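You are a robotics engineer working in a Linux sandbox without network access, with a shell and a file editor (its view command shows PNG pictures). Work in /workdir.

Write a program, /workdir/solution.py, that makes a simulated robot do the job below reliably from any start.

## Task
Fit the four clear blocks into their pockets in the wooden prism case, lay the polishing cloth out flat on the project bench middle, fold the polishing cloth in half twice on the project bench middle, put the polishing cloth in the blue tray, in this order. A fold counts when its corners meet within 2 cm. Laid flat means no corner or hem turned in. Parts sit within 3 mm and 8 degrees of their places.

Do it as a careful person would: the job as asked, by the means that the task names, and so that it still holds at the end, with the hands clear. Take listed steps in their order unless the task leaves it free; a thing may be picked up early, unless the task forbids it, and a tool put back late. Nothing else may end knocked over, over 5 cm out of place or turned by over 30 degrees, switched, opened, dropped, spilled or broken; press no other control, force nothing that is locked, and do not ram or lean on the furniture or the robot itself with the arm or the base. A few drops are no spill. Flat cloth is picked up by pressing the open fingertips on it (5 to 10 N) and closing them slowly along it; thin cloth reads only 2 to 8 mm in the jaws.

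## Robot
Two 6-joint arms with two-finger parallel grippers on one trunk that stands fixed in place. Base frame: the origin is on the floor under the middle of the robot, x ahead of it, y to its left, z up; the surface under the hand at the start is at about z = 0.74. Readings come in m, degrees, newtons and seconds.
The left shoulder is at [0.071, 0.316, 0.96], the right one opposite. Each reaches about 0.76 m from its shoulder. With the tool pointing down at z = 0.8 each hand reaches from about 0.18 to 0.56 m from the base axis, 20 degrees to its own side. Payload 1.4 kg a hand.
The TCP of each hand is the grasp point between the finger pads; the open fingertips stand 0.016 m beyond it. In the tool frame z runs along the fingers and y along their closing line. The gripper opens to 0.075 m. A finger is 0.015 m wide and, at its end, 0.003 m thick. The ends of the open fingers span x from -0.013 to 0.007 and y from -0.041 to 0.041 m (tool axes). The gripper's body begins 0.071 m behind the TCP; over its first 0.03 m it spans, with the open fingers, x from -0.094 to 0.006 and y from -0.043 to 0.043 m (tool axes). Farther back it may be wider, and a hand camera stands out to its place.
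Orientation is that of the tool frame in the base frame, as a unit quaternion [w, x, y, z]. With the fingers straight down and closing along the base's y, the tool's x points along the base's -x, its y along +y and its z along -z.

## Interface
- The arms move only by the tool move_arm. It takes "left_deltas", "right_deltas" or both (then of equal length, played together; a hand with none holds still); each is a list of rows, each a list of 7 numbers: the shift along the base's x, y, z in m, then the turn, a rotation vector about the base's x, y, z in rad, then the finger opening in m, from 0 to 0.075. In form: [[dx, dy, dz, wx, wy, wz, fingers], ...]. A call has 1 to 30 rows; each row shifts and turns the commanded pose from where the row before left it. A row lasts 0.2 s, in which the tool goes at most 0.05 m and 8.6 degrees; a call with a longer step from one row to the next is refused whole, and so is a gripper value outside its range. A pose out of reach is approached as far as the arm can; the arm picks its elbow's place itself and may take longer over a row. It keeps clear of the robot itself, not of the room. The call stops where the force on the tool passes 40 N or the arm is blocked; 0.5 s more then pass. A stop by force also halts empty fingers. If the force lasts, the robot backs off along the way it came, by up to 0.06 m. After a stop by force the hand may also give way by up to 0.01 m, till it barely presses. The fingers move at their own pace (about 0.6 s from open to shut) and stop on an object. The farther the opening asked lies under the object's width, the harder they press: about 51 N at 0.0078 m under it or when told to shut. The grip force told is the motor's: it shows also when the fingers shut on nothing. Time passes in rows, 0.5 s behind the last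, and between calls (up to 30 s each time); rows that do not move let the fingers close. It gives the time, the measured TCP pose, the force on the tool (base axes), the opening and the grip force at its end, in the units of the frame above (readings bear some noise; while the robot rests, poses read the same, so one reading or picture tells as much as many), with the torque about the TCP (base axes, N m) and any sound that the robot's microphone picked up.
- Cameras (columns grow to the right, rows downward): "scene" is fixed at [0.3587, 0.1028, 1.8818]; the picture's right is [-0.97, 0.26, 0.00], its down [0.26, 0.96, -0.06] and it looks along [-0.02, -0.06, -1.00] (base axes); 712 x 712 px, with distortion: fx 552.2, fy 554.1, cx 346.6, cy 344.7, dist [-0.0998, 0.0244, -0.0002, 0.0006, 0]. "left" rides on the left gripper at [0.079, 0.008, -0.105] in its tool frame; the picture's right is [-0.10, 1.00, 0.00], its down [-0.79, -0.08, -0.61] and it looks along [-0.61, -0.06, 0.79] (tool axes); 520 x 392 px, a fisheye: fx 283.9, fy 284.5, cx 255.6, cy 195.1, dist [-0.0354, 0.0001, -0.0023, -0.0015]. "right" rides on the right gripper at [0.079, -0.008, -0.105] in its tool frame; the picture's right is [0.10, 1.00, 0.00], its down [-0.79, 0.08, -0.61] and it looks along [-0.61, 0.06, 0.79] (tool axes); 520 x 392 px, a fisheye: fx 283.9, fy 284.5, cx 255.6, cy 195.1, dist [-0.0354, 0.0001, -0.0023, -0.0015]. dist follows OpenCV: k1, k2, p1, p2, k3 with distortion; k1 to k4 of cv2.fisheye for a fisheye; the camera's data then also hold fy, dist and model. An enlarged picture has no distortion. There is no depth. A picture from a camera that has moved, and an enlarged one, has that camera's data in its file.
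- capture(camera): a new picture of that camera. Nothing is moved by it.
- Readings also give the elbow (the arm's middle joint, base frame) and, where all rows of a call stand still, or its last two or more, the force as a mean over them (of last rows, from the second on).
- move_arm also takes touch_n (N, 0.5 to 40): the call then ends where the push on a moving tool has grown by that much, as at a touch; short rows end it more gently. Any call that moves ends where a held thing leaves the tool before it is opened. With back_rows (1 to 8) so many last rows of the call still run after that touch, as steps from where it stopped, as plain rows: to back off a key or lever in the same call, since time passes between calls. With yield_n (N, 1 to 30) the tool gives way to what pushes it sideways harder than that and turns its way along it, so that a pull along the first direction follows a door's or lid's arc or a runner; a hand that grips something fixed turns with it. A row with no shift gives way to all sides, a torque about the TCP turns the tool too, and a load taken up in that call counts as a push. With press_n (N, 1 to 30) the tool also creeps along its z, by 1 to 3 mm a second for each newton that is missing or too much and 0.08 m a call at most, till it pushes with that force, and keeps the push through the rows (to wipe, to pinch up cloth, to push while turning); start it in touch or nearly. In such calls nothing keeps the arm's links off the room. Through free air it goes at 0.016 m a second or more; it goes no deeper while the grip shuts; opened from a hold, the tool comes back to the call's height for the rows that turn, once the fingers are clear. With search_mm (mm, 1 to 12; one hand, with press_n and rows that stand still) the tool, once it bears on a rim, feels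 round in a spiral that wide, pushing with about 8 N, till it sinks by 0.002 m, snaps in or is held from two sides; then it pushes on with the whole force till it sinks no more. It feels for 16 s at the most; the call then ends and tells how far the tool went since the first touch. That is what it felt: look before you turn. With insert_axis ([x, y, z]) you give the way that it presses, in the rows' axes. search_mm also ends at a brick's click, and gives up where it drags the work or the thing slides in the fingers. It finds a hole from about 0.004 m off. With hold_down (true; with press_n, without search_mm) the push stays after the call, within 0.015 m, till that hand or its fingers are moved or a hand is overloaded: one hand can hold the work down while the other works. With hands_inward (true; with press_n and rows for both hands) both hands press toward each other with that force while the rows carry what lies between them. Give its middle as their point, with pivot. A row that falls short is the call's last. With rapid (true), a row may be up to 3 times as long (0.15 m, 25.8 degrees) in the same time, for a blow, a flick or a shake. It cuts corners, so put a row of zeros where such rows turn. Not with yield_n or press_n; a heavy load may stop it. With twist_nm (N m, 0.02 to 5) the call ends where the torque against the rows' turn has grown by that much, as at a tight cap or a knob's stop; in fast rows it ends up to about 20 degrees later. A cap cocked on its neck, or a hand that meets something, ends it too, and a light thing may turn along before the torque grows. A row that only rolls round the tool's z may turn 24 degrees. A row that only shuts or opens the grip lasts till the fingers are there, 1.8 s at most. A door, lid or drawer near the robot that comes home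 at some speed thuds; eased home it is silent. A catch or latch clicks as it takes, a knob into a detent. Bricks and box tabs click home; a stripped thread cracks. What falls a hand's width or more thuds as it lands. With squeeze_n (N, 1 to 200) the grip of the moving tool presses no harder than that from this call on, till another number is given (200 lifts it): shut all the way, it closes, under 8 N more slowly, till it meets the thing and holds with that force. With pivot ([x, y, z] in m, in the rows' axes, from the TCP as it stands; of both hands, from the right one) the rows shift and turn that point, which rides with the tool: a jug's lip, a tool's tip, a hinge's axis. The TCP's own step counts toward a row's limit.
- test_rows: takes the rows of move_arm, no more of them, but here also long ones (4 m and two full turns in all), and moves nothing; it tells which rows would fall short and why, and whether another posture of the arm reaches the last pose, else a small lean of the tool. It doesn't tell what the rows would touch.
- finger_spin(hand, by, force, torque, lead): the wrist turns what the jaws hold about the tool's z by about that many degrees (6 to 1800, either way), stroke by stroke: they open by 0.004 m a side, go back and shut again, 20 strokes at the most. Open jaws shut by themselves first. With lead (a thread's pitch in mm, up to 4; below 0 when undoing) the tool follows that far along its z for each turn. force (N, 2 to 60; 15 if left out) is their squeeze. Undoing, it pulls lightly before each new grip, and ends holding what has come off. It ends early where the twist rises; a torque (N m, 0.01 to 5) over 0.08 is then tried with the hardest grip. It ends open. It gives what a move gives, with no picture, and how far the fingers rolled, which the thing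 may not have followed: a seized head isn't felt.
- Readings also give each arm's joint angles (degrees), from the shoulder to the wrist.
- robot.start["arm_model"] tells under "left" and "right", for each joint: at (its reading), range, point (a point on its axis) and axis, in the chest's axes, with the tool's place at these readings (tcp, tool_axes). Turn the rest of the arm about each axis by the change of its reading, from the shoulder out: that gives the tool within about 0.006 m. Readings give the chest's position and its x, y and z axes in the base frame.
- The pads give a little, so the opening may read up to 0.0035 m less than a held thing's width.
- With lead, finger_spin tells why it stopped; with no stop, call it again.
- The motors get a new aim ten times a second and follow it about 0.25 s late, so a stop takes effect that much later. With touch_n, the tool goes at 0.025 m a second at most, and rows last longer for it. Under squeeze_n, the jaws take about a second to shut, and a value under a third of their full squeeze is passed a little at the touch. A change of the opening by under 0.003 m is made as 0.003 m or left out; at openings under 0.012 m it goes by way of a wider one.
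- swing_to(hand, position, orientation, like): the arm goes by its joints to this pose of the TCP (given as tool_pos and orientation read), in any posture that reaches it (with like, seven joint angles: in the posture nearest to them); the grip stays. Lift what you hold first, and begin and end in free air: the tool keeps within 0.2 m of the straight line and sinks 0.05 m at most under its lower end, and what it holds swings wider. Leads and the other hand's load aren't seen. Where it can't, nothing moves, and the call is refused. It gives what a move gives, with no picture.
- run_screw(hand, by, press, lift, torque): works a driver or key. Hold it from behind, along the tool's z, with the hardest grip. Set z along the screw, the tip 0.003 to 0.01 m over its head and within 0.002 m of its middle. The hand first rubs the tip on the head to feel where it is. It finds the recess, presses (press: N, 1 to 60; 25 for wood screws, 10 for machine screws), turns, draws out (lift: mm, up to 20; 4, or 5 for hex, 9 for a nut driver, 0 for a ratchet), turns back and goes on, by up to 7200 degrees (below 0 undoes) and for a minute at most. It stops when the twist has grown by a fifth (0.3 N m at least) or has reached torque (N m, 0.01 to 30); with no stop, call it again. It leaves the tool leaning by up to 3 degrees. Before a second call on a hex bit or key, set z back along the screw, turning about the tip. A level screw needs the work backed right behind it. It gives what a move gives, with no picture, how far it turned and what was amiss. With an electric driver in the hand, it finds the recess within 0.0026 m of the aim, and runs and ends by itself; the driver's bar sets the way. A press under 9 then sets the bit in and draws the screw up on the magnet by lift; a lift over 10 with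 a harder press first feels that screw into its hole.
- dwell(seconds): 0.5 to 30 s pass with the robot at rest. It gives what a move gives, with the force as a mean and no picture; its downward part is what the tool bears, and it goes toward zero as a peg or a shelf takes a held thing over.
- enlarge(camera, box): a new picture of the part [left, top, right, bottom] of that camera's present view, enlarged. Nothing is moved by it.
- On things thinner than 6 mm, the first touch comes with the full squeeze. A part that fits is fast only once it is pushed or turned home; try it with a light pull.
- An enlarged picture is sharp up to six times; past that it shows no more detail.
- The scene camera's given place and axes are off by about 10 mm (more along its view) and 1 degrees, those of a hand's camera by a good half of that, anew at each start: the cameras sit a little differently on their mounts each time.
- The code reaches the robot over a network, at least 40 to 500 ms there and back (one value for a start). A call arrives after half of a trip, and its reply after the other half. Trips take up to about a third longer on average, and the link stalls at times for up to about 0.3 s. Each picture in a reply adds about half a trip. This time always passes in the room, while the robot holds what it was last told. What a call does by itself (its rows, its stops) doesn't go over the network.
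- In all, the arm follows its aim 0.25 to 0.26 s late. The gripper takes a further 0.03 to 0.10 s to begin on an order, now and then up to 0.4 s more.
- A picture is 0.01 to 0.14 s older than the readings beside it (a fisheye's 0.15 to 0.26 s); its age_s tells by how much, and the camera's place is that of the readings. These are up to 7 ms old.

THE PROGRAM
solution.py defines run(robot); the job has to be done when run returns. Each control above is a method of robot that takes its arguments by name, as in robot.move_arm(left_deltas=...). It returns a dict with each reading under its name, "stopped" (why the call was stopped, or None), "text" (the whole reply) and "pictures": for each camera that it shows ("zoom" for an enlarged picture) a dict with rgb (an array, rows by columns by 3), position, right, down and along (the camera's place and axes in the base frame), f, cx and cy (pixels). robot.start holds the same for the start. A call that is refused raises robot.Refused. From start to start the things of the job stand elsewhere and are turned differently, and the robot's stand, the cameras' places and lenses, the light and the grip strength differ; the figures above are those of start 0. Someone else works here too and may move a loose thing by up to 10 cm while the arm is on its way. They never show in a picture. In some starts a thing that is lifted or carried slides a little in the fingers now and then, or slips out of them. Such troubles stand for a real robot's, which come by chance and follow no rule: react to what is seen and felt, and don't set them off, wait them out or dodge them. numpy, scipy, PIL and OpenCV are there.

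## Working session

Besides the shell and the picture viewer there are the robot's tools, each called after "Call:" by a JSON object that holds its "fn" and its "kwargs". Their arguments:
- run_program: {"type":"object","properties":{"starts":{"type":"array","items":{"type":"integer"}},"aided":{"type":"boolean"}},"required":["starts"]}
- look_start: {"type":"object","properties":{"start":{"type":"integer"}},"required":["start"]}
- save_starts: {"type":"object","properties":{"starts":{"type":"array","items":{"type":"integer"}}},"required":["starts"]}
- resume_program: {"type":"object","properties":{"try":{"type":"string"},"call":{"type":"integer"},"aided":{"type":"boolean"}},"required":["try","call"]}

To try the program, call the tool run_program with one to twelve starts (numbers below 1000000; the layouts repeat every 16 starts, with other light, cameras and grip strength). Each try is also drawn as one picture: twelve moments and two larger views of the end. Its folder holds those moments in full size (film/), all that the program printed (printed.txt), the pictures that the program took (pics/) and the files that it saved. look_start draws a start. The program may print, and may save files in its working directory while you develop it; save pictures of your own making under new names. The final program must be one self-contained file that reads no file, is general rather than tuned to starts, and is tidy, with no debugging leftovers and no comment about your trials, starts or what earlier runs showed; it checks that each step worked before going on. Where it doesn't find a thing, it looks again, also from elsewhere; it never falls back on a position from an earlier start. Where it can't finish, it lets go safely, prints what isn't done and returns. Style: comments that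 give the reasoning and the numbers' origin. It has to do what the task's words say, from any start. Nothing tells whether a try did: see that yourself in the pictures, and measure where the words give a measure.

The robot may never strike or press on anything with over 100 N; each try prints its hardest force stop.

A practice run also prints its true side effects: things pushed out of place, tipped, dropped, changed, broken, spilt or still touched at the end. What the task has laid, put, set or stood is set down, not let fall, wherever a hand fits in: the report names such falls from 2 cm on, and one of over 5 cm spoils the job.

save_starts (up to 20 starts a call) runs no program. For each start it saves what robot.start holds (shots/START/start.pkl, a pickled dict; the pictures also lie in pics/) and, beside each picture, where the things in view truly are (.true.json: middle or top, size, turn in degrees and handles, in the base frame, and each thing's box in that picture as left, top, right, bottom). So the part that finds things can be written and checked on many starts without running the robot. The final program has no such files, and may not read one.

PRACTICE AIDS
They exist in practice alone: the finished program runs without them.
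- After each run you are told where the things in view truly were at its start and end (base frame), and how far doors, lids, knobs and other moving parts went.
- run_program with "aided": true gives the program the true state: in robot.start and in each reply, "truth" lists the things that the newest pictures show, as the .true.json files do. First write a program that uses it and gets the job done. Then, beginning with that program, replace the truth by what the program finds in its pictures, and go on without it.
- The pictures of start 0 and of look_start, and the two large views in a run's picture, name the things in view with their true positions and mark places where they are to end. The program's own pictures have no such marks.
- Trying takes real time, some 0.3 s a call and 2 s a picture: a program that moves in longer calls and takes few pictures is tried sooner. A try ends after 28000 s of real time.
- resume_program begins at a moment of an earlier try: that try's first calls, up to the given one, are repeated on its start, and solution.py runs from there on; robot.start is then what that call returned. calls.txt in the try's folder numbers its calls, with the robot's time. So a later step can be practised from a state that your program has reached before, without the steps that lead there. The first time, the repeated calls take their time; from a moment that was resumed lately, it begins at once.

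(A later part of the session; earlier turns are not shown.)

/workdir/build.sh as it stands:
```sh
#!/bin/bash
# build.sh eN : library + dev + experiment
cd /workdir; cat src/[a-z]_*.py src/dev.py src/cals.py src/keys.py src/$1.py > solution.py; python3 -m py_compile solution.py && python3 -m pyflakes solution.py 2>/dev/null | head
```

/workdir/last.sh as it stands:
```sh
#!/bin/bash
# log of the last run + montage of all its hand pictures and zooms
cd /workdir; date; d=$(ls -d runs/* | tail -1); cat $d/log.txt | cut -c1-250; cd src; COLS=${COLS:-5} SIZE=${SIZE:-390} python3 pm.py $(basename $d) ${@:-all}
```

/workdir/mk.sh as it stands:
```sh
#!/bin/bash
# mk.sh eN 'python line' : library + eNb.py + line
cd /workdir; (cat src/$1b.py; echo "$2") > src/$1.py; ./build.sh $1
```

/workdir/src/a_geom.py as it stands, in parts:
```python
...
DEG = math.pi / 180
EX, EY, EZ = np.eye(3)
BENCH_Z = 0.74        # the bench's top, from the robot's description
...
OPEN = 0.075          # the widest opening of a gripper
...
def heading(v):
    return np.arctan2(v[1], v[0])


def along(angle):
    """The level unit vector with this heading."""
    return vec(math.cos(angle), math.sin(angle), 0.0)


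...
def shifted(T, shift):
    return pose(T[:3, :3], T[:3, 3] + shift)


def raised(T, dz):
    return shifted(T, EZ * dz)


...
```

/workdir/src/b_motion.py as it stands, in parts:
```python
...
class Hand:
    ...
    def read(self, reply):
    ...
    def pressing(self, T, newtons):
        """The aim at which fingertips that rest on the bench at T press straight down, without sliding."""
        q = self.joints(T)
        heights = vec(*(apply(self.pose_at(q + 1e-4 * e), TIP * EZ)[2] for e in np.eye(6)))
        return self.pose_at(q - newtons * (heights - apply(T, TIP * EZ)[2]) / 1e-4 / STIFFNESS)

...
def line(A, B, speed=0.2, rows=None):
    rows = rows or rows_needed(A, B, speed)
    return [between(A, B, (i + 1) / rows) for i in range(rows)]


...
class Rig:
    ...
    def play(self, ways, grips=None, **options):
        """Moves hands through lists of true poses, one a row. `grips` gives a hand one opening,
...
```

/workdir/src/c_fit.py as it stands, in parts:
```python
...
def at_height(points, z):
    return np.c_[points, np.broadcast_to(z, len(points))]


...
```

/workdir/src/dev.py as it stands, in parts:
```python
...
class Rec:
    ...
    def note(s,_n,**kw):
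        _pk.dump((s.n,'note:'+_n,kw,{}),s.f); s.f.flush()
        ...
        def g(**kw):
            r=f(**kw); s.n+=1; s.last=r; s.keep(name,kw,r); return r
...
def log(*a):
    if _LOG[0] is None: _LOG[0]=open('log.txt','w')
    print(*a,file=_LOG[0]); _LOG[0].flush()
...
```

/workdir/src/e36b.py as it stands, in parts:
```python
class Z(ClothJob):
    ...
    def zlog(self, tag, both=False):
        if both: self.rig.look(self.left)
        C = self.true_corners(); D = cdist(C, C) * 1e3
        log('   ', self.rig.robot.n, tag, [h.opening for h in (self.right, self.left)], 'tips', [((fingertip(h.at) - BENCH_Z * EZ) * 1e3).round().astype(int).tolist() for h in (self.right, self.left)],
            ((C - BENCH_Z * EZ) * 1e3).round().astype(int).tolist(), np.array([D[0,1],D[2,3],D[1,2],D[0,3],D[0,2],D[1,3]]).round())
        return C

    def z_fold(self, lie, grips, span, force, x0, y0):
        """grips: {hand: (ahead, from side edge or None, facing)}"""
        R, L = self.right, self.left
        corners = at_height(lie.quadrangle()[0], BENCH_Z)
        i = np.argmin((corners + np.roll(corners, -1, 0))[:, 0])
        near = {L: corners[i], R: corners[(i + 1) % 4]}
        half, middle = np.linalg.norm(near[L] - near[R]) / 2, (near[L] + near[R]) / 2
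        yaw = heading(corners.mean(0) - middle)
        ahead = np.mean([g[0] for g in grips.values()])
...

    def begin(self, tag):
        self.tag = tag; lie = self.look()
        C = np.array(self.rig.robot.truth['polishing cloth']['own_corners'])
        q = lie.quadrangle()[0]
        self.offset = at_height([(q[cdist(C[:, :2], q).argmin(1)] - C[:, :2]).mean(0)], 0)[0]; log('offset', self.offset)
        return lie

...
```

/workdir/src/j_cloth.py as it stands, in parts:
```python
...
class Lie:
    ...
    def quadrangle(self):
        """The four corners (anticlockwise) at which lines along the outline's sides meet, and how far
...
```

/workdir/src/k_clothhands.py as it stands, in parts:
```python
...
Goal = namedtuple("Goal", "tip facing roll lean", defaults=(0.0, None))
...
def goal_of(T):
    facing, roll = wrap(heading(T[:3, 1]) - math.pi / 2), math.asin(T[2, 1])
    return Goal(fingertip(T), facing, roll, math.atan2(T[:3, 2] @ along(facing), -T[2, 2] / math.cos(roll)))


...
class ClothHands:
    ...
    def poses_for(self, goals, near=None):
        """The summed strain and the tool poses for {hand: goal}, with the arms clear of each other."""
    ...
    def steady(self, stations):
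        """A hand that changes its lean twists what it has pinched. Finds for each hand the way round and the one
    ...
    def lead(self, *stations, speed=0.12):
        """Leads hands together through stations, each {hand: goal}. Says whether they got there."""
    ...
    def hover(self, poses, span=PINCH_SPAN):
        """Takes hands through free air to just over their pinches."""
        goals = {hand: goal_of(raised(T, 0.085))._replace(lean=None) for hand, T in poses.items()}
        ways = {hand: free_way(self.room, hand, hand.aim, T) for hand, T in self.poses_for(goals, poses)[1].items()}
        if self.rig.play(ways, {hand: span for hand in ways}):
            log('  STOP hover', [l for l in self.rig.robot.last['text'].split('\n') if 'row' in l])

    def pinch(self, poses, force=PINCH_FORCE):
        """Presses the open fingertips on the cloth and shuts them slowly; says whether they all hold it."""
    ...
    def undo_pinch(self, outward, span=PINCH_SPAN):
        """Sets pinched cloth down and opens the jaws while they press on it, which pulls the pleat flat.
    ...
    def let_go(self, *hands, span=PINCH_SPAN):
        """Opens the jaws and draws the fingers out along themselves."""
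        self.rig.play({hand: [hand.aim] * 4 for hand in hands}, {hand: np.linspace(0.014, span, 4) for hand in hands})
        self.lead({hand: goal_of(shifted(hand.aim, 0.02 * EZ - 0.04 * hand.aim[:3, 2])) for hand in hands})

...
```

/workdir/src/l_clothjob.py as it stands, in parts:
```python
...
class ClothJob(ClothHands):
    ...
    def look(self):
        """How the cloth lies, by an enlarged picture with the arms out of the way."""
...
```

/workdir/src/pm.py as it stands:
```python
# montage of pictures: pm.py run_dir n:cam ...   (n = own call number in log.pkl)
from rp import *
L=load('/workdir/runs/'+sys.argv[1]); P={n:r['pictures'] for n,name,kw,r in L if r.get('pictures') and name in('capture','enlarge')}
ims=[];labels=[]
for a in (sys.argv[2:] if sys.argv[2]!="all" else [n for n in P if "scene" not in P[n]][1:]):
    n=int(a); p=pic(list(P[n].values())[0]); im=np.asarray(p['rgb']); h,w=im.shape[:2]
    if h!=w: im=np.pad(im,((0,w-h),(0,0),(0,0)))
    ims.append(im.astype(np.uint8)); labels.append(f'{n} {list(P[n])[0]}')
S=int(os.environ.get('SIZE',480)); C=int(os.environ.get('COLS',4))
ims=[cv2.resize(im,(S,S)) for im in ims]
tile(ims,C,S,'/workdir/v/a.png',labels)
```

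View /workdir/v/a.png

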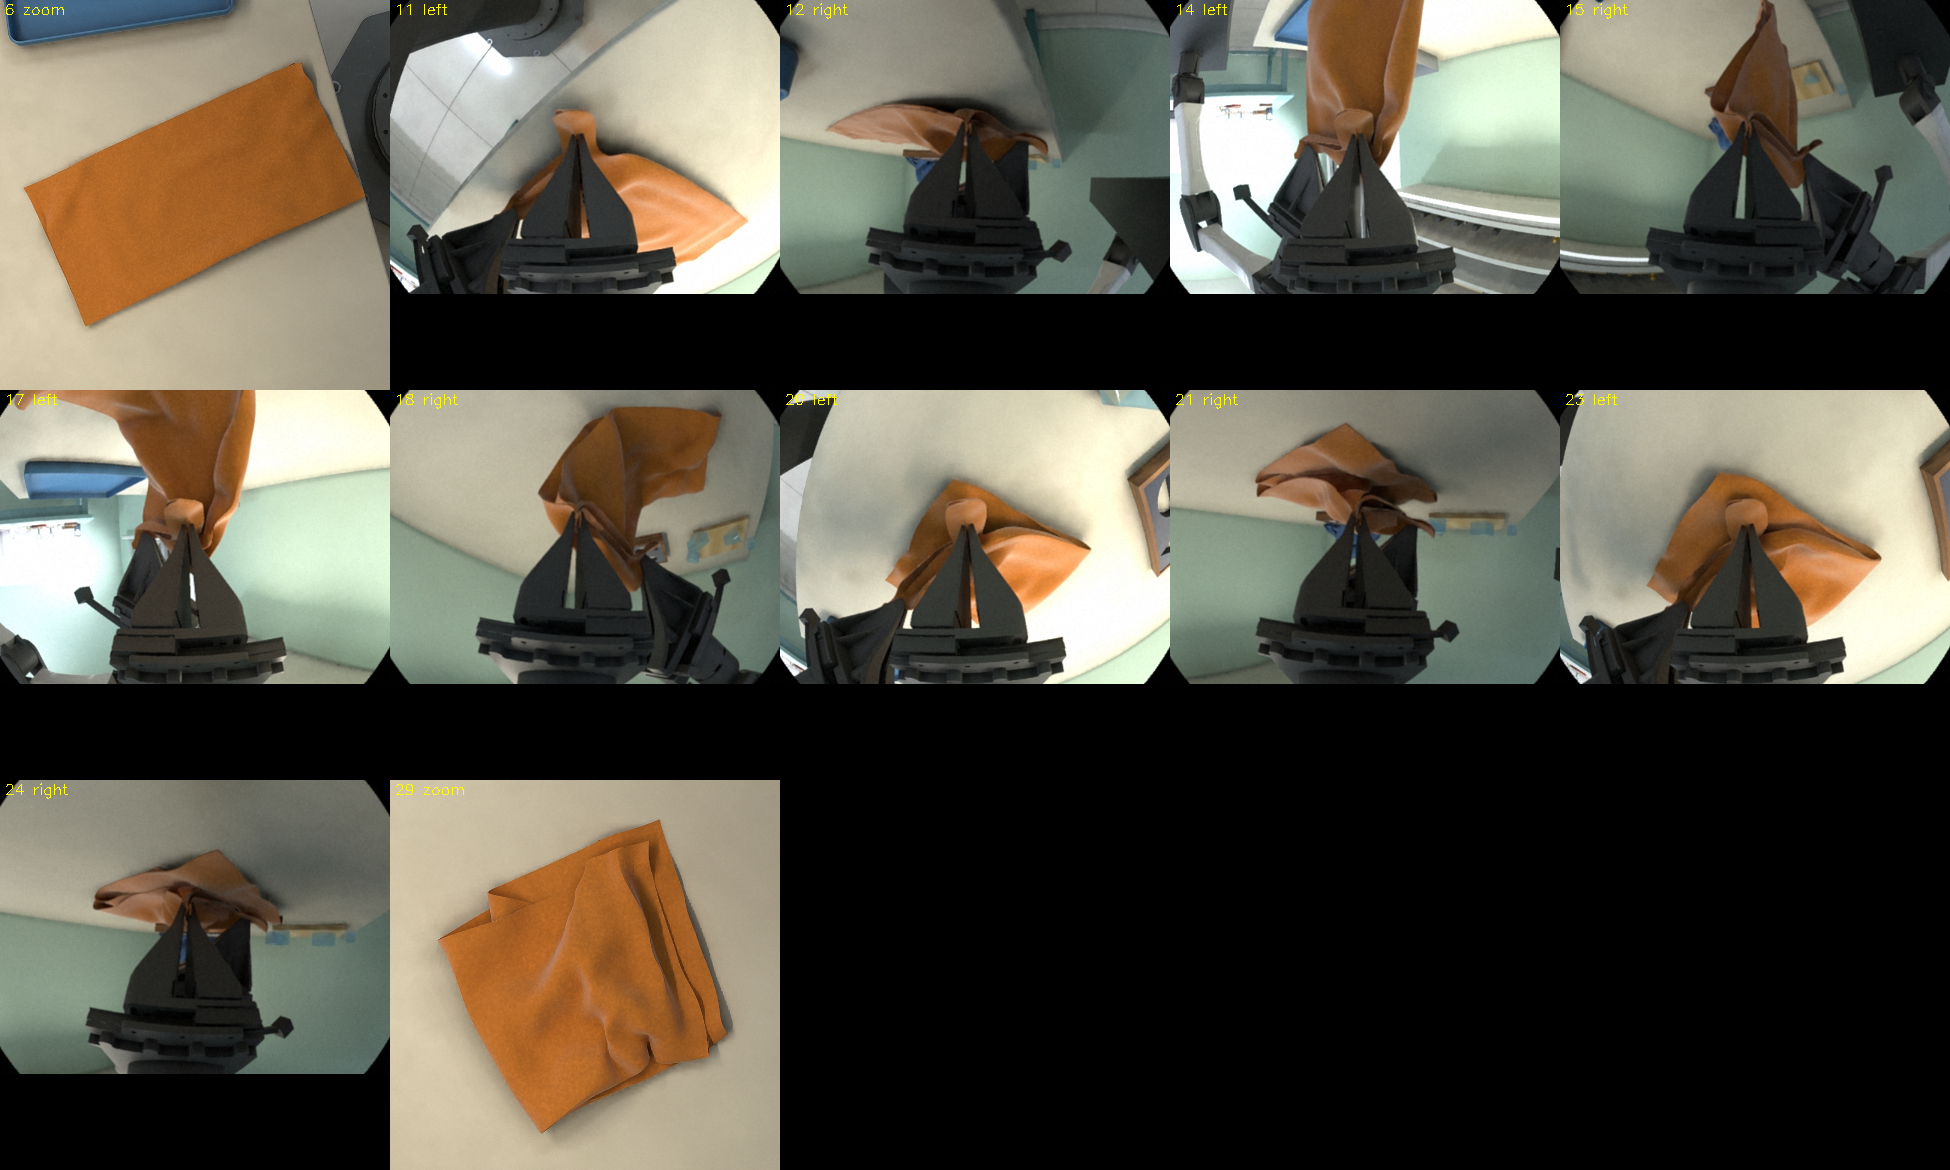

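```bash
cd /workdir
python3 - <<'E'
s=open('src/e36b.py').read()
i=s.index("    def z_fold"); j=s.index("    def begin")
new='''    def end_frame(self, lie):
        corners = at_height(lie.quadrangle()[0], BENCH_Z)
        i = np.argmin((corners + np.roll(corners, -1, 0))[:, 0])
        a, b = corners[i], corners[(i + 1) % 4]
        middle = (a + b) / 2
        return middle, heading(corners.mean(0) - middle), np.linalg.norm(a - b) / 2

    def flip(self, lie, grips, span, force, marks, undo=False):
        R, L = self.right, self.left
        middle, yaw, half = self.end_frame(lie)

        def station(x, z):
            return {h: Goal(middle + along(yaw) * x + along(yaw + math.pi / 2) * h.sign * (half - g[1]) + EZ * z, yaw + g[2] * DEG) for h, g in grips.items()}
        self.facing_play = 10 * DEG
        strain, st = self.steady([station(grips[R][0], 0)] + [station(*m) for m in marks])
        log(' flip', list(grips.values()), span, force, 'strain', round(strain, 1), [(round(g.facing / DEG), round(g.lean / DEG)) for g in st[0].values()], 'yaw', round(yaw / DEG), 'middle', middle[:2])
        poses = self.poses_for(st[0])[1]
        self.rig.robot.note('pair', G=list(poses.values()))
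        self.hover(poses, span)
        self.pinch(poses, force); self.zlog('up')
        self.lead(*st[1:4]); self.zlog('top', True)
        self.lead(*st[4:]); self.zlog('down', True)
        if undo: self.undo_pinch({h: np.zeros(3) for h in grips}, span)
        else: self.let_go(*grips, span=0.035)
        self.tag = 'fold2'; self.look()

    def strokes(self, base, yaw, xs, aside, force=5, hands=None, travel=0.0, height=0.006):
        """pin and wipe with both hands along yaw, from base + x"""
        u = along(yaw); hands = hands or (self.right, self.left)
        self.facing_play = 8 * DEG
        def station(x):
            return {h: Goal(base + u * x + along(yaw + math.pi / 2) * h.sign * aside + EZ * height, yaw + math.pi / 2) for h in hands}
        strain, st = self.steady([station(x) for x in xs] + [station(xs[-1] + 0.03)])
        log(' strokes', round(strain, 1), [(round(g.facing / DEG), round(g.lean / DEG)) for g in st[0].values()])
        for k, goals in enumerate(st[:-1]):
            poses = self.poses_for(goals)[1]
            self.rig.robot.note('pair', G=list(poses.values()))
            if k == 0: self.hover(poses, 0.014)
            else:
                self.rig.play({h: line(h.aim, raised(T, 0.04), rows=4) for h, T in poses.items()}, {h: 0.014 for h in poses})
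            self.lead({h: goal_of(raised(T, 0.035)) for h, T in poses.items()}, {h: goal_of(raised(T, 0.016)) for h, T in poses.items()})
            jaws, ways = np.linspace(0.014, OPEN, 8), {}
            for hand, T in poses.items():
                steps = [shifted(T, T[:3, 1] * np.sign(T[:3, 1] @ u) * (opening - 0.014) / 2) for opening in jaws]
                pressed = [hand.pressing(step, force) for step in steps]
                ways[hand] = line(hand.aim, T, rows=2) + line(T, pressed[0], rows=3) + pressed[1:] + pressed[-1:] * 2 + line(steps[-1], raised(steps[-1], 0.04), rows=4)
            self.rig.play(ways, {h: np.r_[[0.014] * 4, jaws, [OPEN] * (len(w) - 12)] for h, w in ways.items()})
            self.zlog(f'stroke{k}', True)

'''
open('src/e37b.py','w').write(s[:i]+new+s[j:])
E
./mk.sh e37 'ACT="""
m,yaw,half=job.end_frame(lie)
job.flip(lie,{R:(.026,.024,45),L:(.026,.02,-45)},.052,10,[(.05,.055),(.095,.1),(.15,.118),(.205,.1),(.245,.06),(.26,.04)])
C=job.true_corners(False); top=C[np.argsort(C@along(yaw))[:2]]; x=((top-m)@along(yaw)).min(); log("hem",x)
job.strokes(m,yaw,[max(x-.022,.195),.275],.06)
"""'
```

```text
(no output)
```

Call:
{"fn": "resume_program", "kwargs": {"try": "046_start0", "call": 103, "aided": true}}

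```text
start 0: the program ran to its end; ended at 385 s after 40 calls; force stops 0; side effects: none; picture: runs/051_start0/film.png
truly, at the start (base frame, m): wooden prism case middle [0.608, 0.378, 0.75], turned 172.0 degrees; triangular prism middle [0.346, 0.395, 0.765], turned -70.0 degrees; half-round block middle [0.266, 0.523, 0.754], turned -86.0 degrees; oblong block middle [0.436, 0.367, 0.765], turned -126.0 degrees; round block middle [0.458, 0.475, 0.759], turned -96.0 degrees; polishing cloth middle [0.446, 0.063, 0.764], its own corners [[0.435, 0.18, 0.741], [0.477, 0.101, 0.741], [0.435, -0.082, 0.741], [0.411, 0.116, 0.776]], 17% lying open; cloth tray top [0.451, -0.242, 0.744], turned -96.0 degrees; prism board middle [0.369, 0.438, 0.746], turned -90.0 degrees; blue tray middle [0.451, -0.242, 0.752], turned -96.0 degrees
truly, at the end (base frame, m): wooden prism case middle [0.608, 0.378, 0.75], turned 172.0 degrees; triangular prism middle [0.346, 0.395, 0.765], turned -70.0 degrees; half-round block middle [0.266, 0.523, 0.754], turned -86.0 degrees; oblong block middle [0.436, 0.367, 0.765], turned -126.0 degrees; round block middle [0.458, 0.475, 0.759], turned -96.0 degrees; polishing cloth middle [0.556, 0.039, 0.746], its own corners [[0.579, -0.033, 0.76], [0.576, -0.032, 0.752], [0.655, -0.024, 0.742], [0.646, -0.025, 0.744]], 24% lying open; project bench middle top [0.49, 0.108, 0.74], turned -90.0 degrees; cloth tray top [0.452, -0.286, 0.744], turned -97.0 degrees; prism board middle [0.369, 0.438, 0.746], turned -90.0 degrees
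```

```bash
cd /workdir; ./last.sh
```

```text
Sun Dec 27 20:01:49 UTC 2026
find tray [ 0.4596 -0.284   0.7403] 83.12017310245156 0.9538461538461539
6 == turned share 0.50 quad [173. 349. 174. 352.] flaw 4 open 0.49 top 0.755 mid [ 0.453 -0.04 ] d01,23,12,03,02,13 [ 13.  10. 345. 341. 351. 335.] C [[-173, -26, 8], [-166, -29, -3], [174, 28, -2], [164, 28, -1]] 
offset [ 0.0086 -0.0002  0.    ]
 flip [(0.026, 0.024, 45), (0.026, 0.02, -45)] 0.052 10 strain 17.6 [(54, 45), (-36, 5)] yaw 9 middle [0.2743 0.0173]
   miss [-3.  -2.5 -4.   3.1 -1.6  1.8]
   miss [-7.5  3.2 -3.7 -0.2 -0.8  2. ]
   9 right shut [-2.9  3.4  0.8  0.9  0.1  0.1] F [-0.39  0.39 12.53] 0.0022 48.1 [58. 41.]
   9 left shut [-2.  -6.5 -1.9 -1.3  0.1  0.7] F [ 0.18 -0.87 12.59] 0.0064 4.9 [-31.   1.]
   up [0.0022, 0.0017]
    11 up [0.0022, 0.0017] tips [[311, -33, 14], [294, 77, 12]] [[299, -55, 26], [297, -52, 3], [627, -5, 2], [617, -5, 3]] [ 23.  10. 333. 323. 333. 323.]
    14 top [0.0022, 0.0018] tips [[429, -14, 119], [412, 98, 116]] [[415, -36, 128], [414, -31, 106], [627, -5, 2], [616, -6, 3]] [ 23.  11. 238. 239. 249. 228.]
    17 down [0.0022, 0.0018] tips [[539, 5, 42], [522, 116, 40]] [[524, -16, 49], [523, -10, 27], [627, -5, 2], [617, -6, 4]] [ 23.  10. 107. 104. 114.  97.]
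22 == fold2 share 0.23 quad [178. 159. 175. 151.] flaw 4 open 0.23 top 0.775 mid [ 0.573 -0.009] d01,23,12,03,02,13 [ 28.  10.  72.  90. 100.  62.] C [[-54, -2, 6], [-26, -5, 5], [45, 4, -6], [35, 3, -5]] 
hem 0.24532959125060574
 strokes 122.8 [(99, 45), (279, 30)]
    27 stroke0 [0.075, 0.075] tips [[534, 1, 48], [514, 117, 47]] [[570, 0, 18], [599, 1, 16], [650, 13, 2], [641, 11, 4]] [29.  9. 54. 73. 83. 45.]
    32 stroke1 [0.0745, 0.0747] tips [[546, -25, 13], [565, 125, 45]] [[592, -32, 23], [583, -32, 8], [664, -24, 2], [655, -24, 4]] [17.  9. 82. 66. 75. 73.]
36 == fold2 share 0.23 quad [178. 172. 181. 148.] flaw 14 open 0.24 top 0.772 mid [ 0.614 -0.028] d01,23,12,03,02,13 [ 9.  9. 80. 69. 79. 71.] C [[-35, -5, 10], [-38, -4, 2], [41, 4, -8], [32, 3, -6]] 
end 36 274.43364810943604
```

View /workdir/v/a.png

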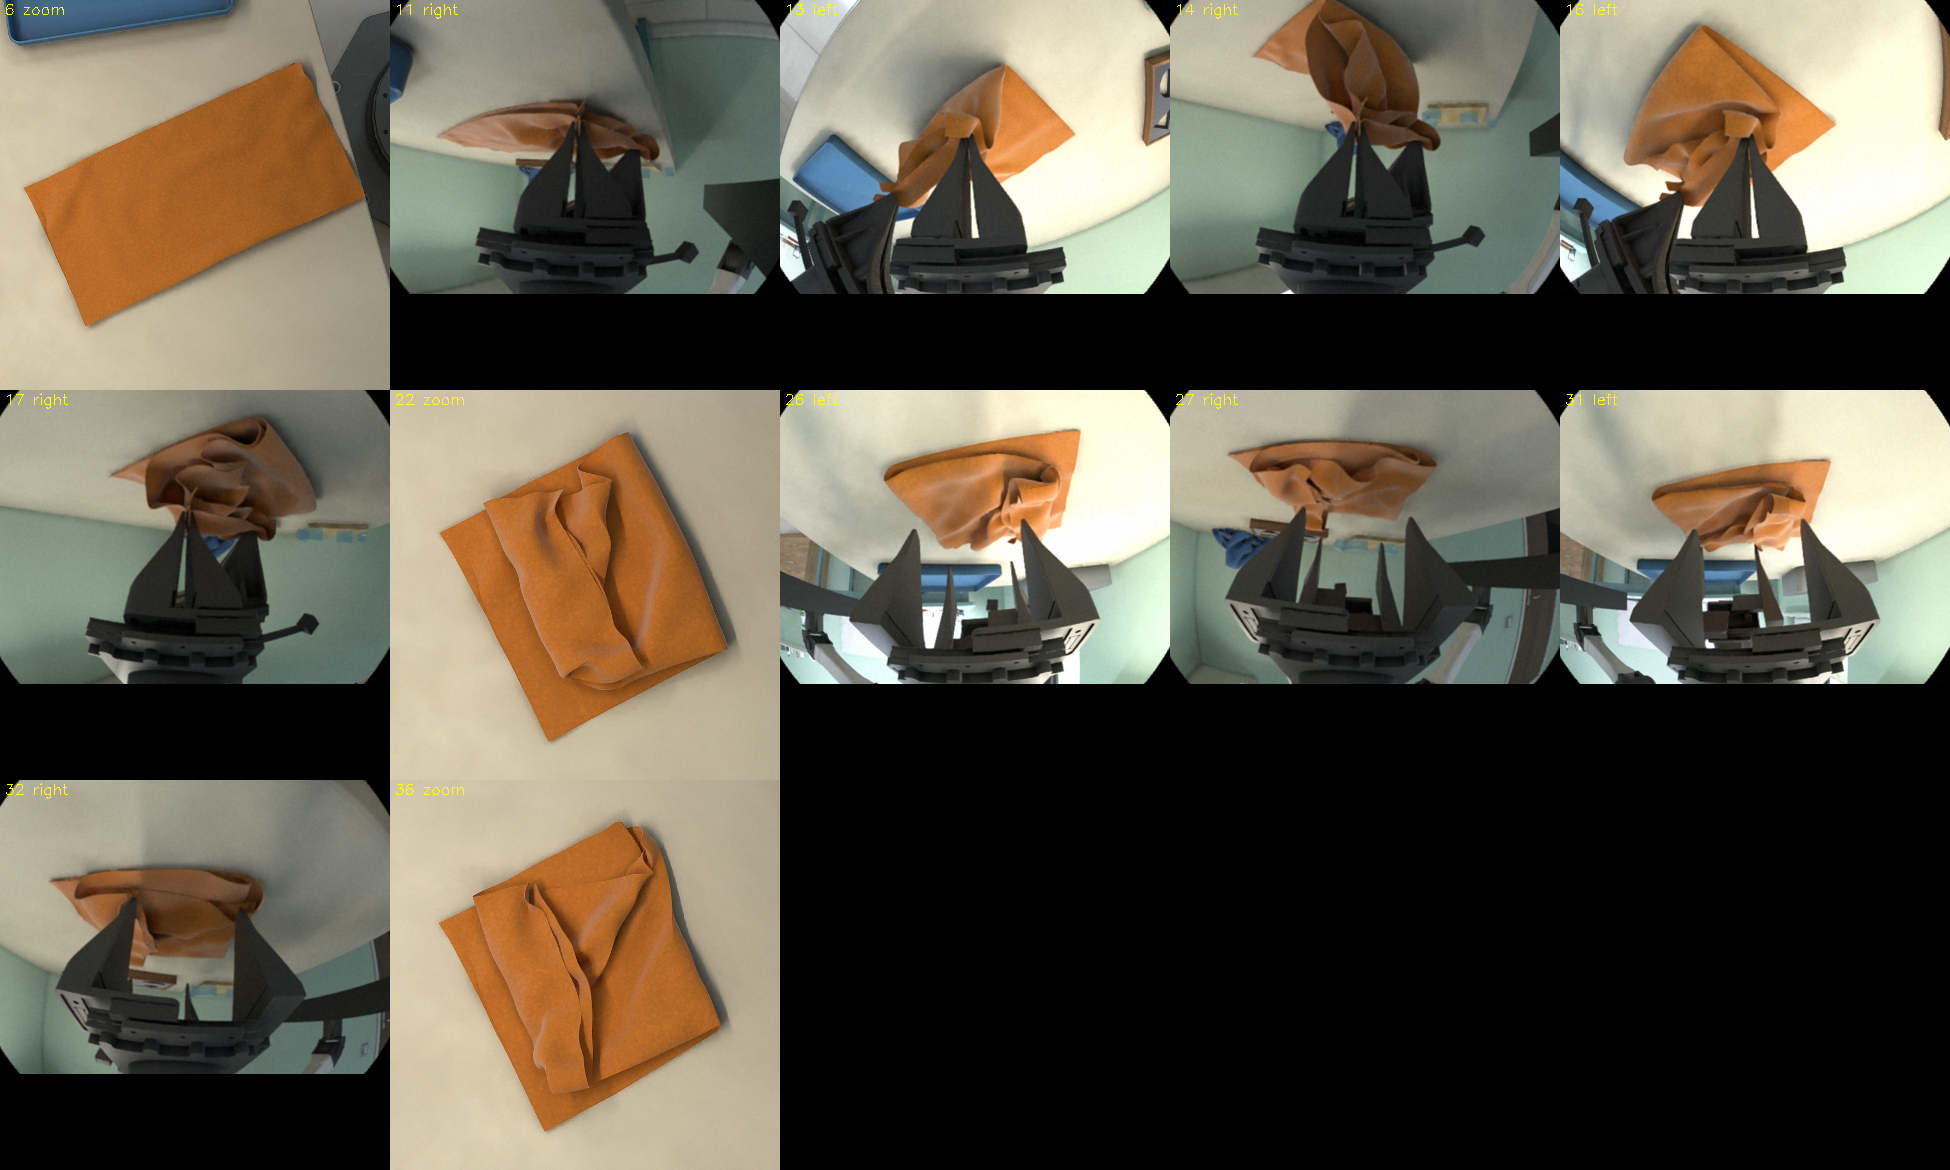

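```bash
cd /workdir
for r in 020 022 023 025 026 027 030 031; do echo "=== $r"; grep -v -E "miss|find|calib" runs/${r}_start0/log.txt | tail -12 | cut -c1-200; done; echo === 042; tail -32 runs/042_start0/log.txt | grep -v miss | cut -c1-220
```

```text
=== 020
   7 left shut [-3.9 -0.5 -1.4  0.3  0.9  0.1] F [ 0.11  0.49 11.6 ] 0.005 [87. 10.]
   up [0.0018, 0.0018]
hang 0.0017 0.0018
21 fold1 open 0.5 share 0.52 top 0.756 corners [ 0.647  0.081  0.741  0.642  0.085  0.741  0.324 -0.062  0.741  0.329 -0.072  0.743] sides [0.3529 0.0064 0.3503 0.0114] diag [0.3532 0.3502]
rect [0.4611 0.0816 0.74  ] 115.27345657348633 0.35645249485969543 0.17930546402931213
strain [(np.float64(5.8), 0), (np.float64(1.2), 3.141592653589793)]
   25 right shut [-0.7  0.6  2.  -0.5 -0.2 -0.1] F [-0.65 -0.79 12.02] 0.0034 [115.  28.]
   25 left shut [-2.6  1.4 -2.3  0.6  0.5  0.5] F [-0.86  1.   12.46] 0.0024 [-65.  35.]
   up [0.0034, 0.0023]
hang 0.0023 0.0033
37 fold2 open 0.26 share 0.27 top 0.769 corners [ 0.484 -0.008  0.746  0.496  0.004  0.746  0.491  0.005  0.744  0.469 -0.015  0.741] sides [0.0173 0.017  0.0055 0.0299] diag [0.0149 0.0334]
end 37 368.42837381362915
=== 022
4 fold1 open 0.5 share 0.52 top 0.756 corners [ 0.647  0.081  0.741  0.642  0.085  0.741  0.324 -0.062  0.741  0.329 -0.072  0.743] sides [0.3529 0.0064 0.3503 0.0114] diag [0.3532 0.3502]
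rect [0.4611 0.0816 0.74  ] 115.27345657348633 0.35645249485969543 0.17930546402931213
strain [(np.float64(5.8), 0), (np.float64(1.2), 3.141592653589793)]
   8 right shut [ 1.4  0.7  3.1  0.4 -0.2 -0.3] F [-0.16 -0.36 12.17] 0.008 [115.  28.]
   8 left shut [ 0.5  0.6 -0.8  0.3 -0.1  0.5] F [-0.53  0.64 11.48] 0.0064 [-65.  35.]
   up [0.0028, 0.002]
hang 0.002 0.0027
20 fold2 open 0.26 share 0.27 top 0.757 corners [ 0.491 -0.012  0.747  0.49  -0.006  0.746  0.486 -0.008  0.746  0.465 -0.025  0.741] sides [0.0297 0.0062 0.0045 0.0275] diag [0.0065 0.0318]
end 20 177.77576637268066
=== 023
strain [(np.float64(5.8), 0), (np.float64(1.2), 3.141592653589793)]
   8 right shut [-1.9 -0.   1.3 -0.5  0.3 -0.2] F [ 0.11 -0.08 12.02] 0.0028 [115.  28.]
   8 left shut [-1.7  2.4 -2.3  0.9  0.5  0.6] F [-0.45  0.97 12.29] 0.0021 [-65.  35.]
   up [0.0028, 0.0021]
hang 0.0021 0.0028
    [0.6276 0.0026 0.9019] [ 0.653 -0.012  0.757  0.651  0.008  0.751  0.65   0.001  0.752  0.627 -0.021  0.768]
    [ 0.5749 -0.0018  0.8678] [ 0.639 -0.019  0.741  0.641  0.     0.741  0.629 -0.007  0.751  0.572 -0.016  0.741]
    [ 0.5038 -0.0047  0.8498] [ 0.588 -0.015  0.75   0.59   0.     0.747  0.575 -0.003  0.753  0.555 -0.028  0.741]
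    [ 0.4257 -0.0001  0.8067] [ 0.549 -0.006  0.752  0.552  0.007  0.748  0.538  0.003  0.753  0.518 -0.021  0.741]
    [ 0.3387 -0.0012  0.7509] [ 0.489 -0.003  0.749  0.491  0.006  0.747  0.489 -0.001  0.747  0.47  -0.019  0.741]
25 fold2 open 0.25 share 0.26 top 0.761 corners [ 0.489 -0.004  0.748  0.491  0.005  0.747  0.489 -0.001  0.747  0.47  -0.019  0.741] sides [0.0252 0.0093 0.0063 0.0269] diag [0.0032 0.0324]
end 25 255.99852633476257
=== 025
rect [0.4611 0.0816 0.74  ] 115.27345657348633 0.35645249485969543 0.17930546402931213
  STOP pinch stopped in row 14 (left hand): the held thing left the tool; the commanded pose is now the measured one
   9 right shut [-1.  -0.2  2.  -0.6  0.  -0.1] F [ 0.36  0.75 11.55] 0.009 8.7 [115.  28.]
   9 left shut [-3.3  1.9 -2.4  1.   0.5 -0. ] F [-0.52  0.12 11.99] 0.0065 0.4 [-65.  37.]
   up [0.0078, 0.0064]
grasp [0.3, 0.0]
    11 up op [0.0064, 0.0078] C [ 0.626  0.081  0.741  0.622  0.084  0.741  0.347 -0.055  0.741  0.358 -0.063  0.741] 0-1 [ 4. -3.  0.] 3-2 [11. -8.  0.]
grasp [0.3, 0.2]
    14 hang op [0.0064, 0.0079] C [0.526 0.014 0.749 0.499 0.066 0.746 0.419 0.037 0.741 0.482 0.002 0.761] 0-1 [ 27. -52.   3.] 3-2 [ 63. -35.  20.]
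    17 laid op [0.0064, 0.0079] C [ 0.495 -0.02   0.741  0.549  0.132  0.744  0.459  0.099  0.741  0.454 -0.018  0.741] 0-1 [ -54. -152.   -3.] 3-2 [  -5. -117.    0.]
23 fold2 open 0.34 share 0.35 top 0.77 corners [ 0.494 -0.022  0.741  0.55   0.133  0.744  0.459  0.099  0.741  0.454 -0.019  0.741] sides [0.0401 0.1648 0.0972 0.1181] diag [0.126  0.1798]
end 23 172.1068937778473
=== 026
4 fold1 open 0.5 share 0.52 top 0.756 corners [ 0.647  0.081  0.741  0.642  0.085  0.741  0.324 -0.062  0.741  0.329 -0.072  0.743] sides [0.3529 0.0064 0.3503 0.0114] diag [0.3532 0.3502]
rect [0.4611 0.0816 0.74  ] 115.27345657348633 0.35645249485969543 0.17930546402931213
   8 right shut [-1.1  0.9  1.5 -0.4  0.  -0.3] F [ 0.42 -0.11 12.18] 0.0028 9.9 [115.  30.]
   8 left shut [-3.3  1.7 -2.4  0.6  0.9  0.5] F [-1.13  0.85 12.66] 0.0024 15.3 [-65.  37.]
   up [0.0028, 0.0024]
grasp [15.0, 9.5]
    10 up op [0.0024, 0.0028] C [ 0.626  0.081  0.741  0.621  0.084  0.741  0.344 -0.052  0.741  0.351 -0.06   0.741] 0-1 [ 5. -3.  0.] 3-2 [ 7. -8.  0.]
grasp [15.2, 10.3]
    13 hang op [0.0024, 0.0028] C [0.498 0.017 0.744 0.488 0.024 0.742 0.478 0.03  0.744 0.475 0.001 0.765] 0-1 [10. -7.  2.] 3-2 [ -3. -29.  21.]
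    16 laid op [0.0024, 0.0029] C [ 0.495 -0.023  0.741  0.494 -0.016  0.741  0.486 -0.004  0.741  0.465 -0.023  0.741] 0-1 [ 1. -7.  0.] 3-2 [-21. -19.   0.]
22 fold2 open 0.27 share 0.27 top 0.757 corners [ 0.495 -0.023  0.741  0.494 -0.016  0.741  0.486 -0.004  0.741  0.465 -0.023  0.741] sides [0.03   0.0071 0.0144 0.0283] diag [0.021  0.0298]
end 22 205.0851480960846
=== 027
4 fold1 open 0.5 share 0.52 top 0.756 corners [ 0.647  0.081  0.741  0.642  0.085  0.741  0.324 -0.062  0.741  0.329 -0.072  0.743] sides [0.3529 0.0064 0.3503 0.0114] diag [0.3532 0.3502]
rect [0.4611 0.0816 0.74  ] 115.27345657348633 0.35645249485969543 0.17930546402931213
   8 right shut [-0.9  0.4  1.8 -0.4 -0.  -0.1] F [ 1.17  0.16 12.49] 0.0087 22.6 [115.  28.]
   8 left shut [-1.9  2.7 -2.2  0.8  0.7  0.8] F [-0.63  0.94 12.34] 0.002 47.1 [-65.  37.]
   up [0.0079, 0.002]
grasp [47.0, 18.5]
    10 up op [0.002, 0.0079] C [ 0.626  0.085  0.741  0.622  0.088  0.741  0.342 -0.057  0.741  0.352 -0.063  0.741] 0-1 [ 4. -3.  0.] 3-2 [10. -6.  0.]
grasp [47.2, 16.4]
    13 hang op [0.002, 0.0074] C [0.512 0.026 0.752 0.503 0.097 0.742 0.426 0.026 0.741 0.478 0.028 0.764] 0-1 [  9. -71.  10.] 3-2 [52.  2. 23.]
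    17 laid op [0.002, 0.0074] C [ 0.309 -0.008  0.741  0.243  0.103  0.739  0.25   0.045  0.746  0.32  -0.013  0.741] 0-1 [  66. -111.    2.] 3-2 [ 70. -58.  -5.]
23 fold2 open 0.3 share 0.3 top 0.771 corners [ 0.307 -0.008  0.741  0.242  0.103  0.738  0.247  0.045  0.745  0.319 -0.013  0.741] sides [0.013  0.1287 0.0586 0.0925] diag [0.0802 0.1393]
end 23 164.74757361412048
=== 030
4 fold1 open 0.5 share 0.52 top 0.756 corners [ 0.647  0.081  0.741  0.642  0.085  0.741  0.324 -0.062  0.741  0.329 -0.072  0.743] sides [0.3529 0.0064 0.3503 0.0114] diag [0.3532 0.3502]
rect [0.4611 0.0816 0.74  ] 115.27345657348633 0.35645249485969543 0.17930546402931213
   8 right shut [-0.8  1.8  3.3  0.4 -0.1  0. ] F [-0.77 -0.12  6.19] 0.0073 8.1 [115.  28.]
   8 left shut [-2.1  1.7 -1.8  0.5  0.5  0.4] F [-0.81  0.41  5.92] 0.0016 45.1 [-65.  33.]
   up [0.0025, 0.0016]
grasp [45.1, 47.0]
    10 up op [0.0016, 0.0025] C [ 0.626  0.087  0.741  0.623  0.09   0.741  0.348 -0.058  0.741  0.362 -0.065  0.741] 0-1 [ 3. -3.  0.] 3-2 [14. -7.  0.]
grasp [45.3, 47.8]
    13 hang op [0.0016, 0.0025] C [ 0.5    0.025  0.755  0.501  0.025  0.748  0.504  0.016  0.751  0.489 -0.016  0.768] 0-1 [-1.  0.  7.] 3-2 [-15. -32.  17.]
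    16 laid op [0.0016, 0.0025] C [ 0.489 -0.003  0.746  0.492 -0.004  0.744  0.487 -0.016  0.75   0.465 -0.035  0.741] 0-1 [-3.  1.  2.] 3-2 [-22. -19.  -9.]
22 fold2 open 0.27 share 0.27 top 0.77 corners [ 0.489 -0.002  0.745  0.492 -0.004  0.744  0.488 -0.015  0.75   0.466 -0.035  0.741] sides [0.0404 0.0037 0.0132 0.0311] diag [0.014  0.0406]
end 22 117.8033516407013
=== 031
   7 right shut [-2.   0.5  1.1  0.   0.1  0.1] F [0.18 0.73 8.94] 0.0019 51.1 [87. 10.]
   7 left shut [-2.6 -1.5 -1.8  0.2  0.4  0.1] F [ 0.04 -0.01  8.12] 0.0019 50.6 [87. 10.]
   up [0.0018, 0.0019]
    10 hang op [0.0019, 0.0018] C [ 0.489  0.262  0.765  0.484  0.262  0.774  0.428 -0.067  0.773  0.466 -0.083  0.776] 0-1 [ 5.  0. -9.] 3-2 [ 38. -16.   3.]
18 fold1 open 0.5 share 0.52 top 0.764 corners [0.539 0.267 0.742 0.535 0.274 0.744 0.239 0.092 0.752 0.24  0.076 0.74 ] sides [0.3548 0.0083 0.3476 0.02  ] diag [0.3475 0.3553]
rect [0.4346 0.1184 0.74  ] 121.95435905456542 0.35712188482284546 0.17913638055324554
   22 right shut [ 0.6  0.1  3.1 -0.  -0.2 -0.2] F [-0.75 -1.03  7.55] 0.0026 32.9 [117.  38.]
   22 left shut [-2.8  1.5 -2.1  0.5  0.6  0.2] F [-0.41  0.37  7.33] 0.0019 35.6 [-58.  33.]
   up [0.0026, 0.0019]
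    25 hang op [0.0019, 0.0026] C [0.448 0.154 0.741 0.392 0.18  0.76  0.36  0.162 0.768 0.395 0.129 0.741] 0-1 [ 56. -26. -19.] 3-2 [ 35. -33. -27.]
32 fold2 open 0.29 share 0.3 top 0.771 corners [0.519 0.078 0.747 0.483 0.143 0.742 0.452 0.144 0.745 0.501 0.086 0.741] sides [0.0206 0.0745 0.0312 0.076 ] diag [0.0941 0.0598]
end 32 291.1405222415924
=== 042
 fold 0.1 Lay(middle=array([0.42  , 0.1017, 0.74  ]), heading=1.5707963267948966, way=1, roll=0.5235987755982988, run=0.24) [(90, 15), (90, 0)]
   strayed 0
   30 right shut [-0.5 -3.   0.4 -1.1  0.1 -0.4] F [-0.55 -0.32 12.84] 0.0057 6.1 [90. 15.]
   30 left shut [-2.2  0.3 -2.9  0.2  0.4  0.3] F [ 0.27 -0.04 12.13] 0.0018 50.7 [90.  0.]
   up [0.0018, 0.0018]
    32 up [0.0018, 0.0018] [[-161, -180, 7], [-167, 169, 4], [150, 180, 5], [155, -176, 3]] [349. 356. 317. 316. 476. 471.]
    34 hang [0.0018, 0.0018] [[-2, -172, 13], [-22, 172, 18], [-19, 178, 24], [2, -172, 14]] [345. 351.   9.   4. 351. 345.]
    36 down [0.0018, 0.0017] [[149, -178, 1], [145, 174, 1], [146, 180, 2], [156, -175, 8]] [352. 355.   6.  10. 358. 349.]
41 == fold1 share 0.52 quad [354. 177. 357. 176.] flaw 3 open 0.51 top 0.749 mid [0.503 0.102] d01,23,12,03,02,13 [352. 354.   7.  10. 358. 348.] C [[0, -178, -2], [-4, 174, -2], [-2, 180, 0], [7, -174, 4]] 
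 shove ['right', 'left'] -86.08197825318489
48 == turned share 0.51 quad [177. 349. 175. 352.] flaw 3 open 0.5 top 0.751 mid [ 0.45  -0.005] d01,23,12,03,02,13 [344. 347.   6.   9. 350. 341.] C [[-172, -25, -2], [167, 28, -2], [174, 27, 0], [-169, -31, 4]] 
 fold 3.5 Lay(middle=array([0.39  , 0.0817, 0.74  ]), heading=1.7453292519943295, way=1, roll=0.5585053606381855, run=0.24) [(100, 30), (280, 35)]
   strayed 0
  STOP pinch stopped in row 12 (right hand): the held thing left the tool; the commanded pose is now the measured one
   53 right shut [-2.  -2.3 -0.3 -1.6  0.6 -0.8] F [-0.7  0.6 21.9] 0.0051 5.5 [100.  28.]
   53 left shut [-6.8  2.7 -3.9  1.3  1.2  0.3] F [-1.  -2.4 20.5] 0.0049 7.8 [-80.  35.]
   up [0.0028, 0.0023]
    55 up [0.0028, 0.0023] [[-164, -77, 1], [145, -88, 1], [150, -90, 2], [-155, -86, 7]] [309. 305.   5.  14. 314. 300.]
    57 hang [0.0028, 0.0023] [[-23, -67, 9], [-1, -77, 11], [8, -84, 18], [-31, -81, 23]] [25. 40. 13. 21. 37. 33.]
    59 down [0.0028, 0.0023] [[147, -60, 1], [151, -76, 1], [150, -80, 1], [133, -73, 1]] [16. 18.  5. 20. 21. 18.]
65 == fold2 share 0.27 quad [176. 179. 188. 180.] flaw 12 open 0.27 top 0.757 mid [0.487 0.025] d01,23,12,03,02,13 [16. 19.  5. 21. 21. 19.] C [[0, 13, 0], [6, -2, 0], [6, -7, 0], [-13, -3, 0]] 
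 shove ['left'] 80.02875440904161
71 == shoved share 0.27 quad [176. 179. 188. 180.] flaw 13 open 0.27 top 0.757 mid [0.574 0.114] d01,23,12,03,02,13 [15. 18.  5. 20. 20. 17.] C [[-12, 5, 0], [3, 5, 0], [8, 4, 0], [-1, -12, 0]] 
   74 right shut [-4.5 -5.   1.   0.9  1.5 -0.5] F [ 1.16 -0.35 12.73] 0.0069 9.7 [-7.  5.]
   up [0.0025]
81 == tray share 0.27 quad [174. 176. 191. 179.] flaw 12 open 0.26 top 0.76 mid [ 0.545 -0.168] d01,23,12,03,02,13 [13. 10.  5.  7. 17.  5.] C [[-9, 2, 0], [3, -2, -1], [8, -1, 0], [-2, 0, -1]] 
end 81 946.4095890522003
```

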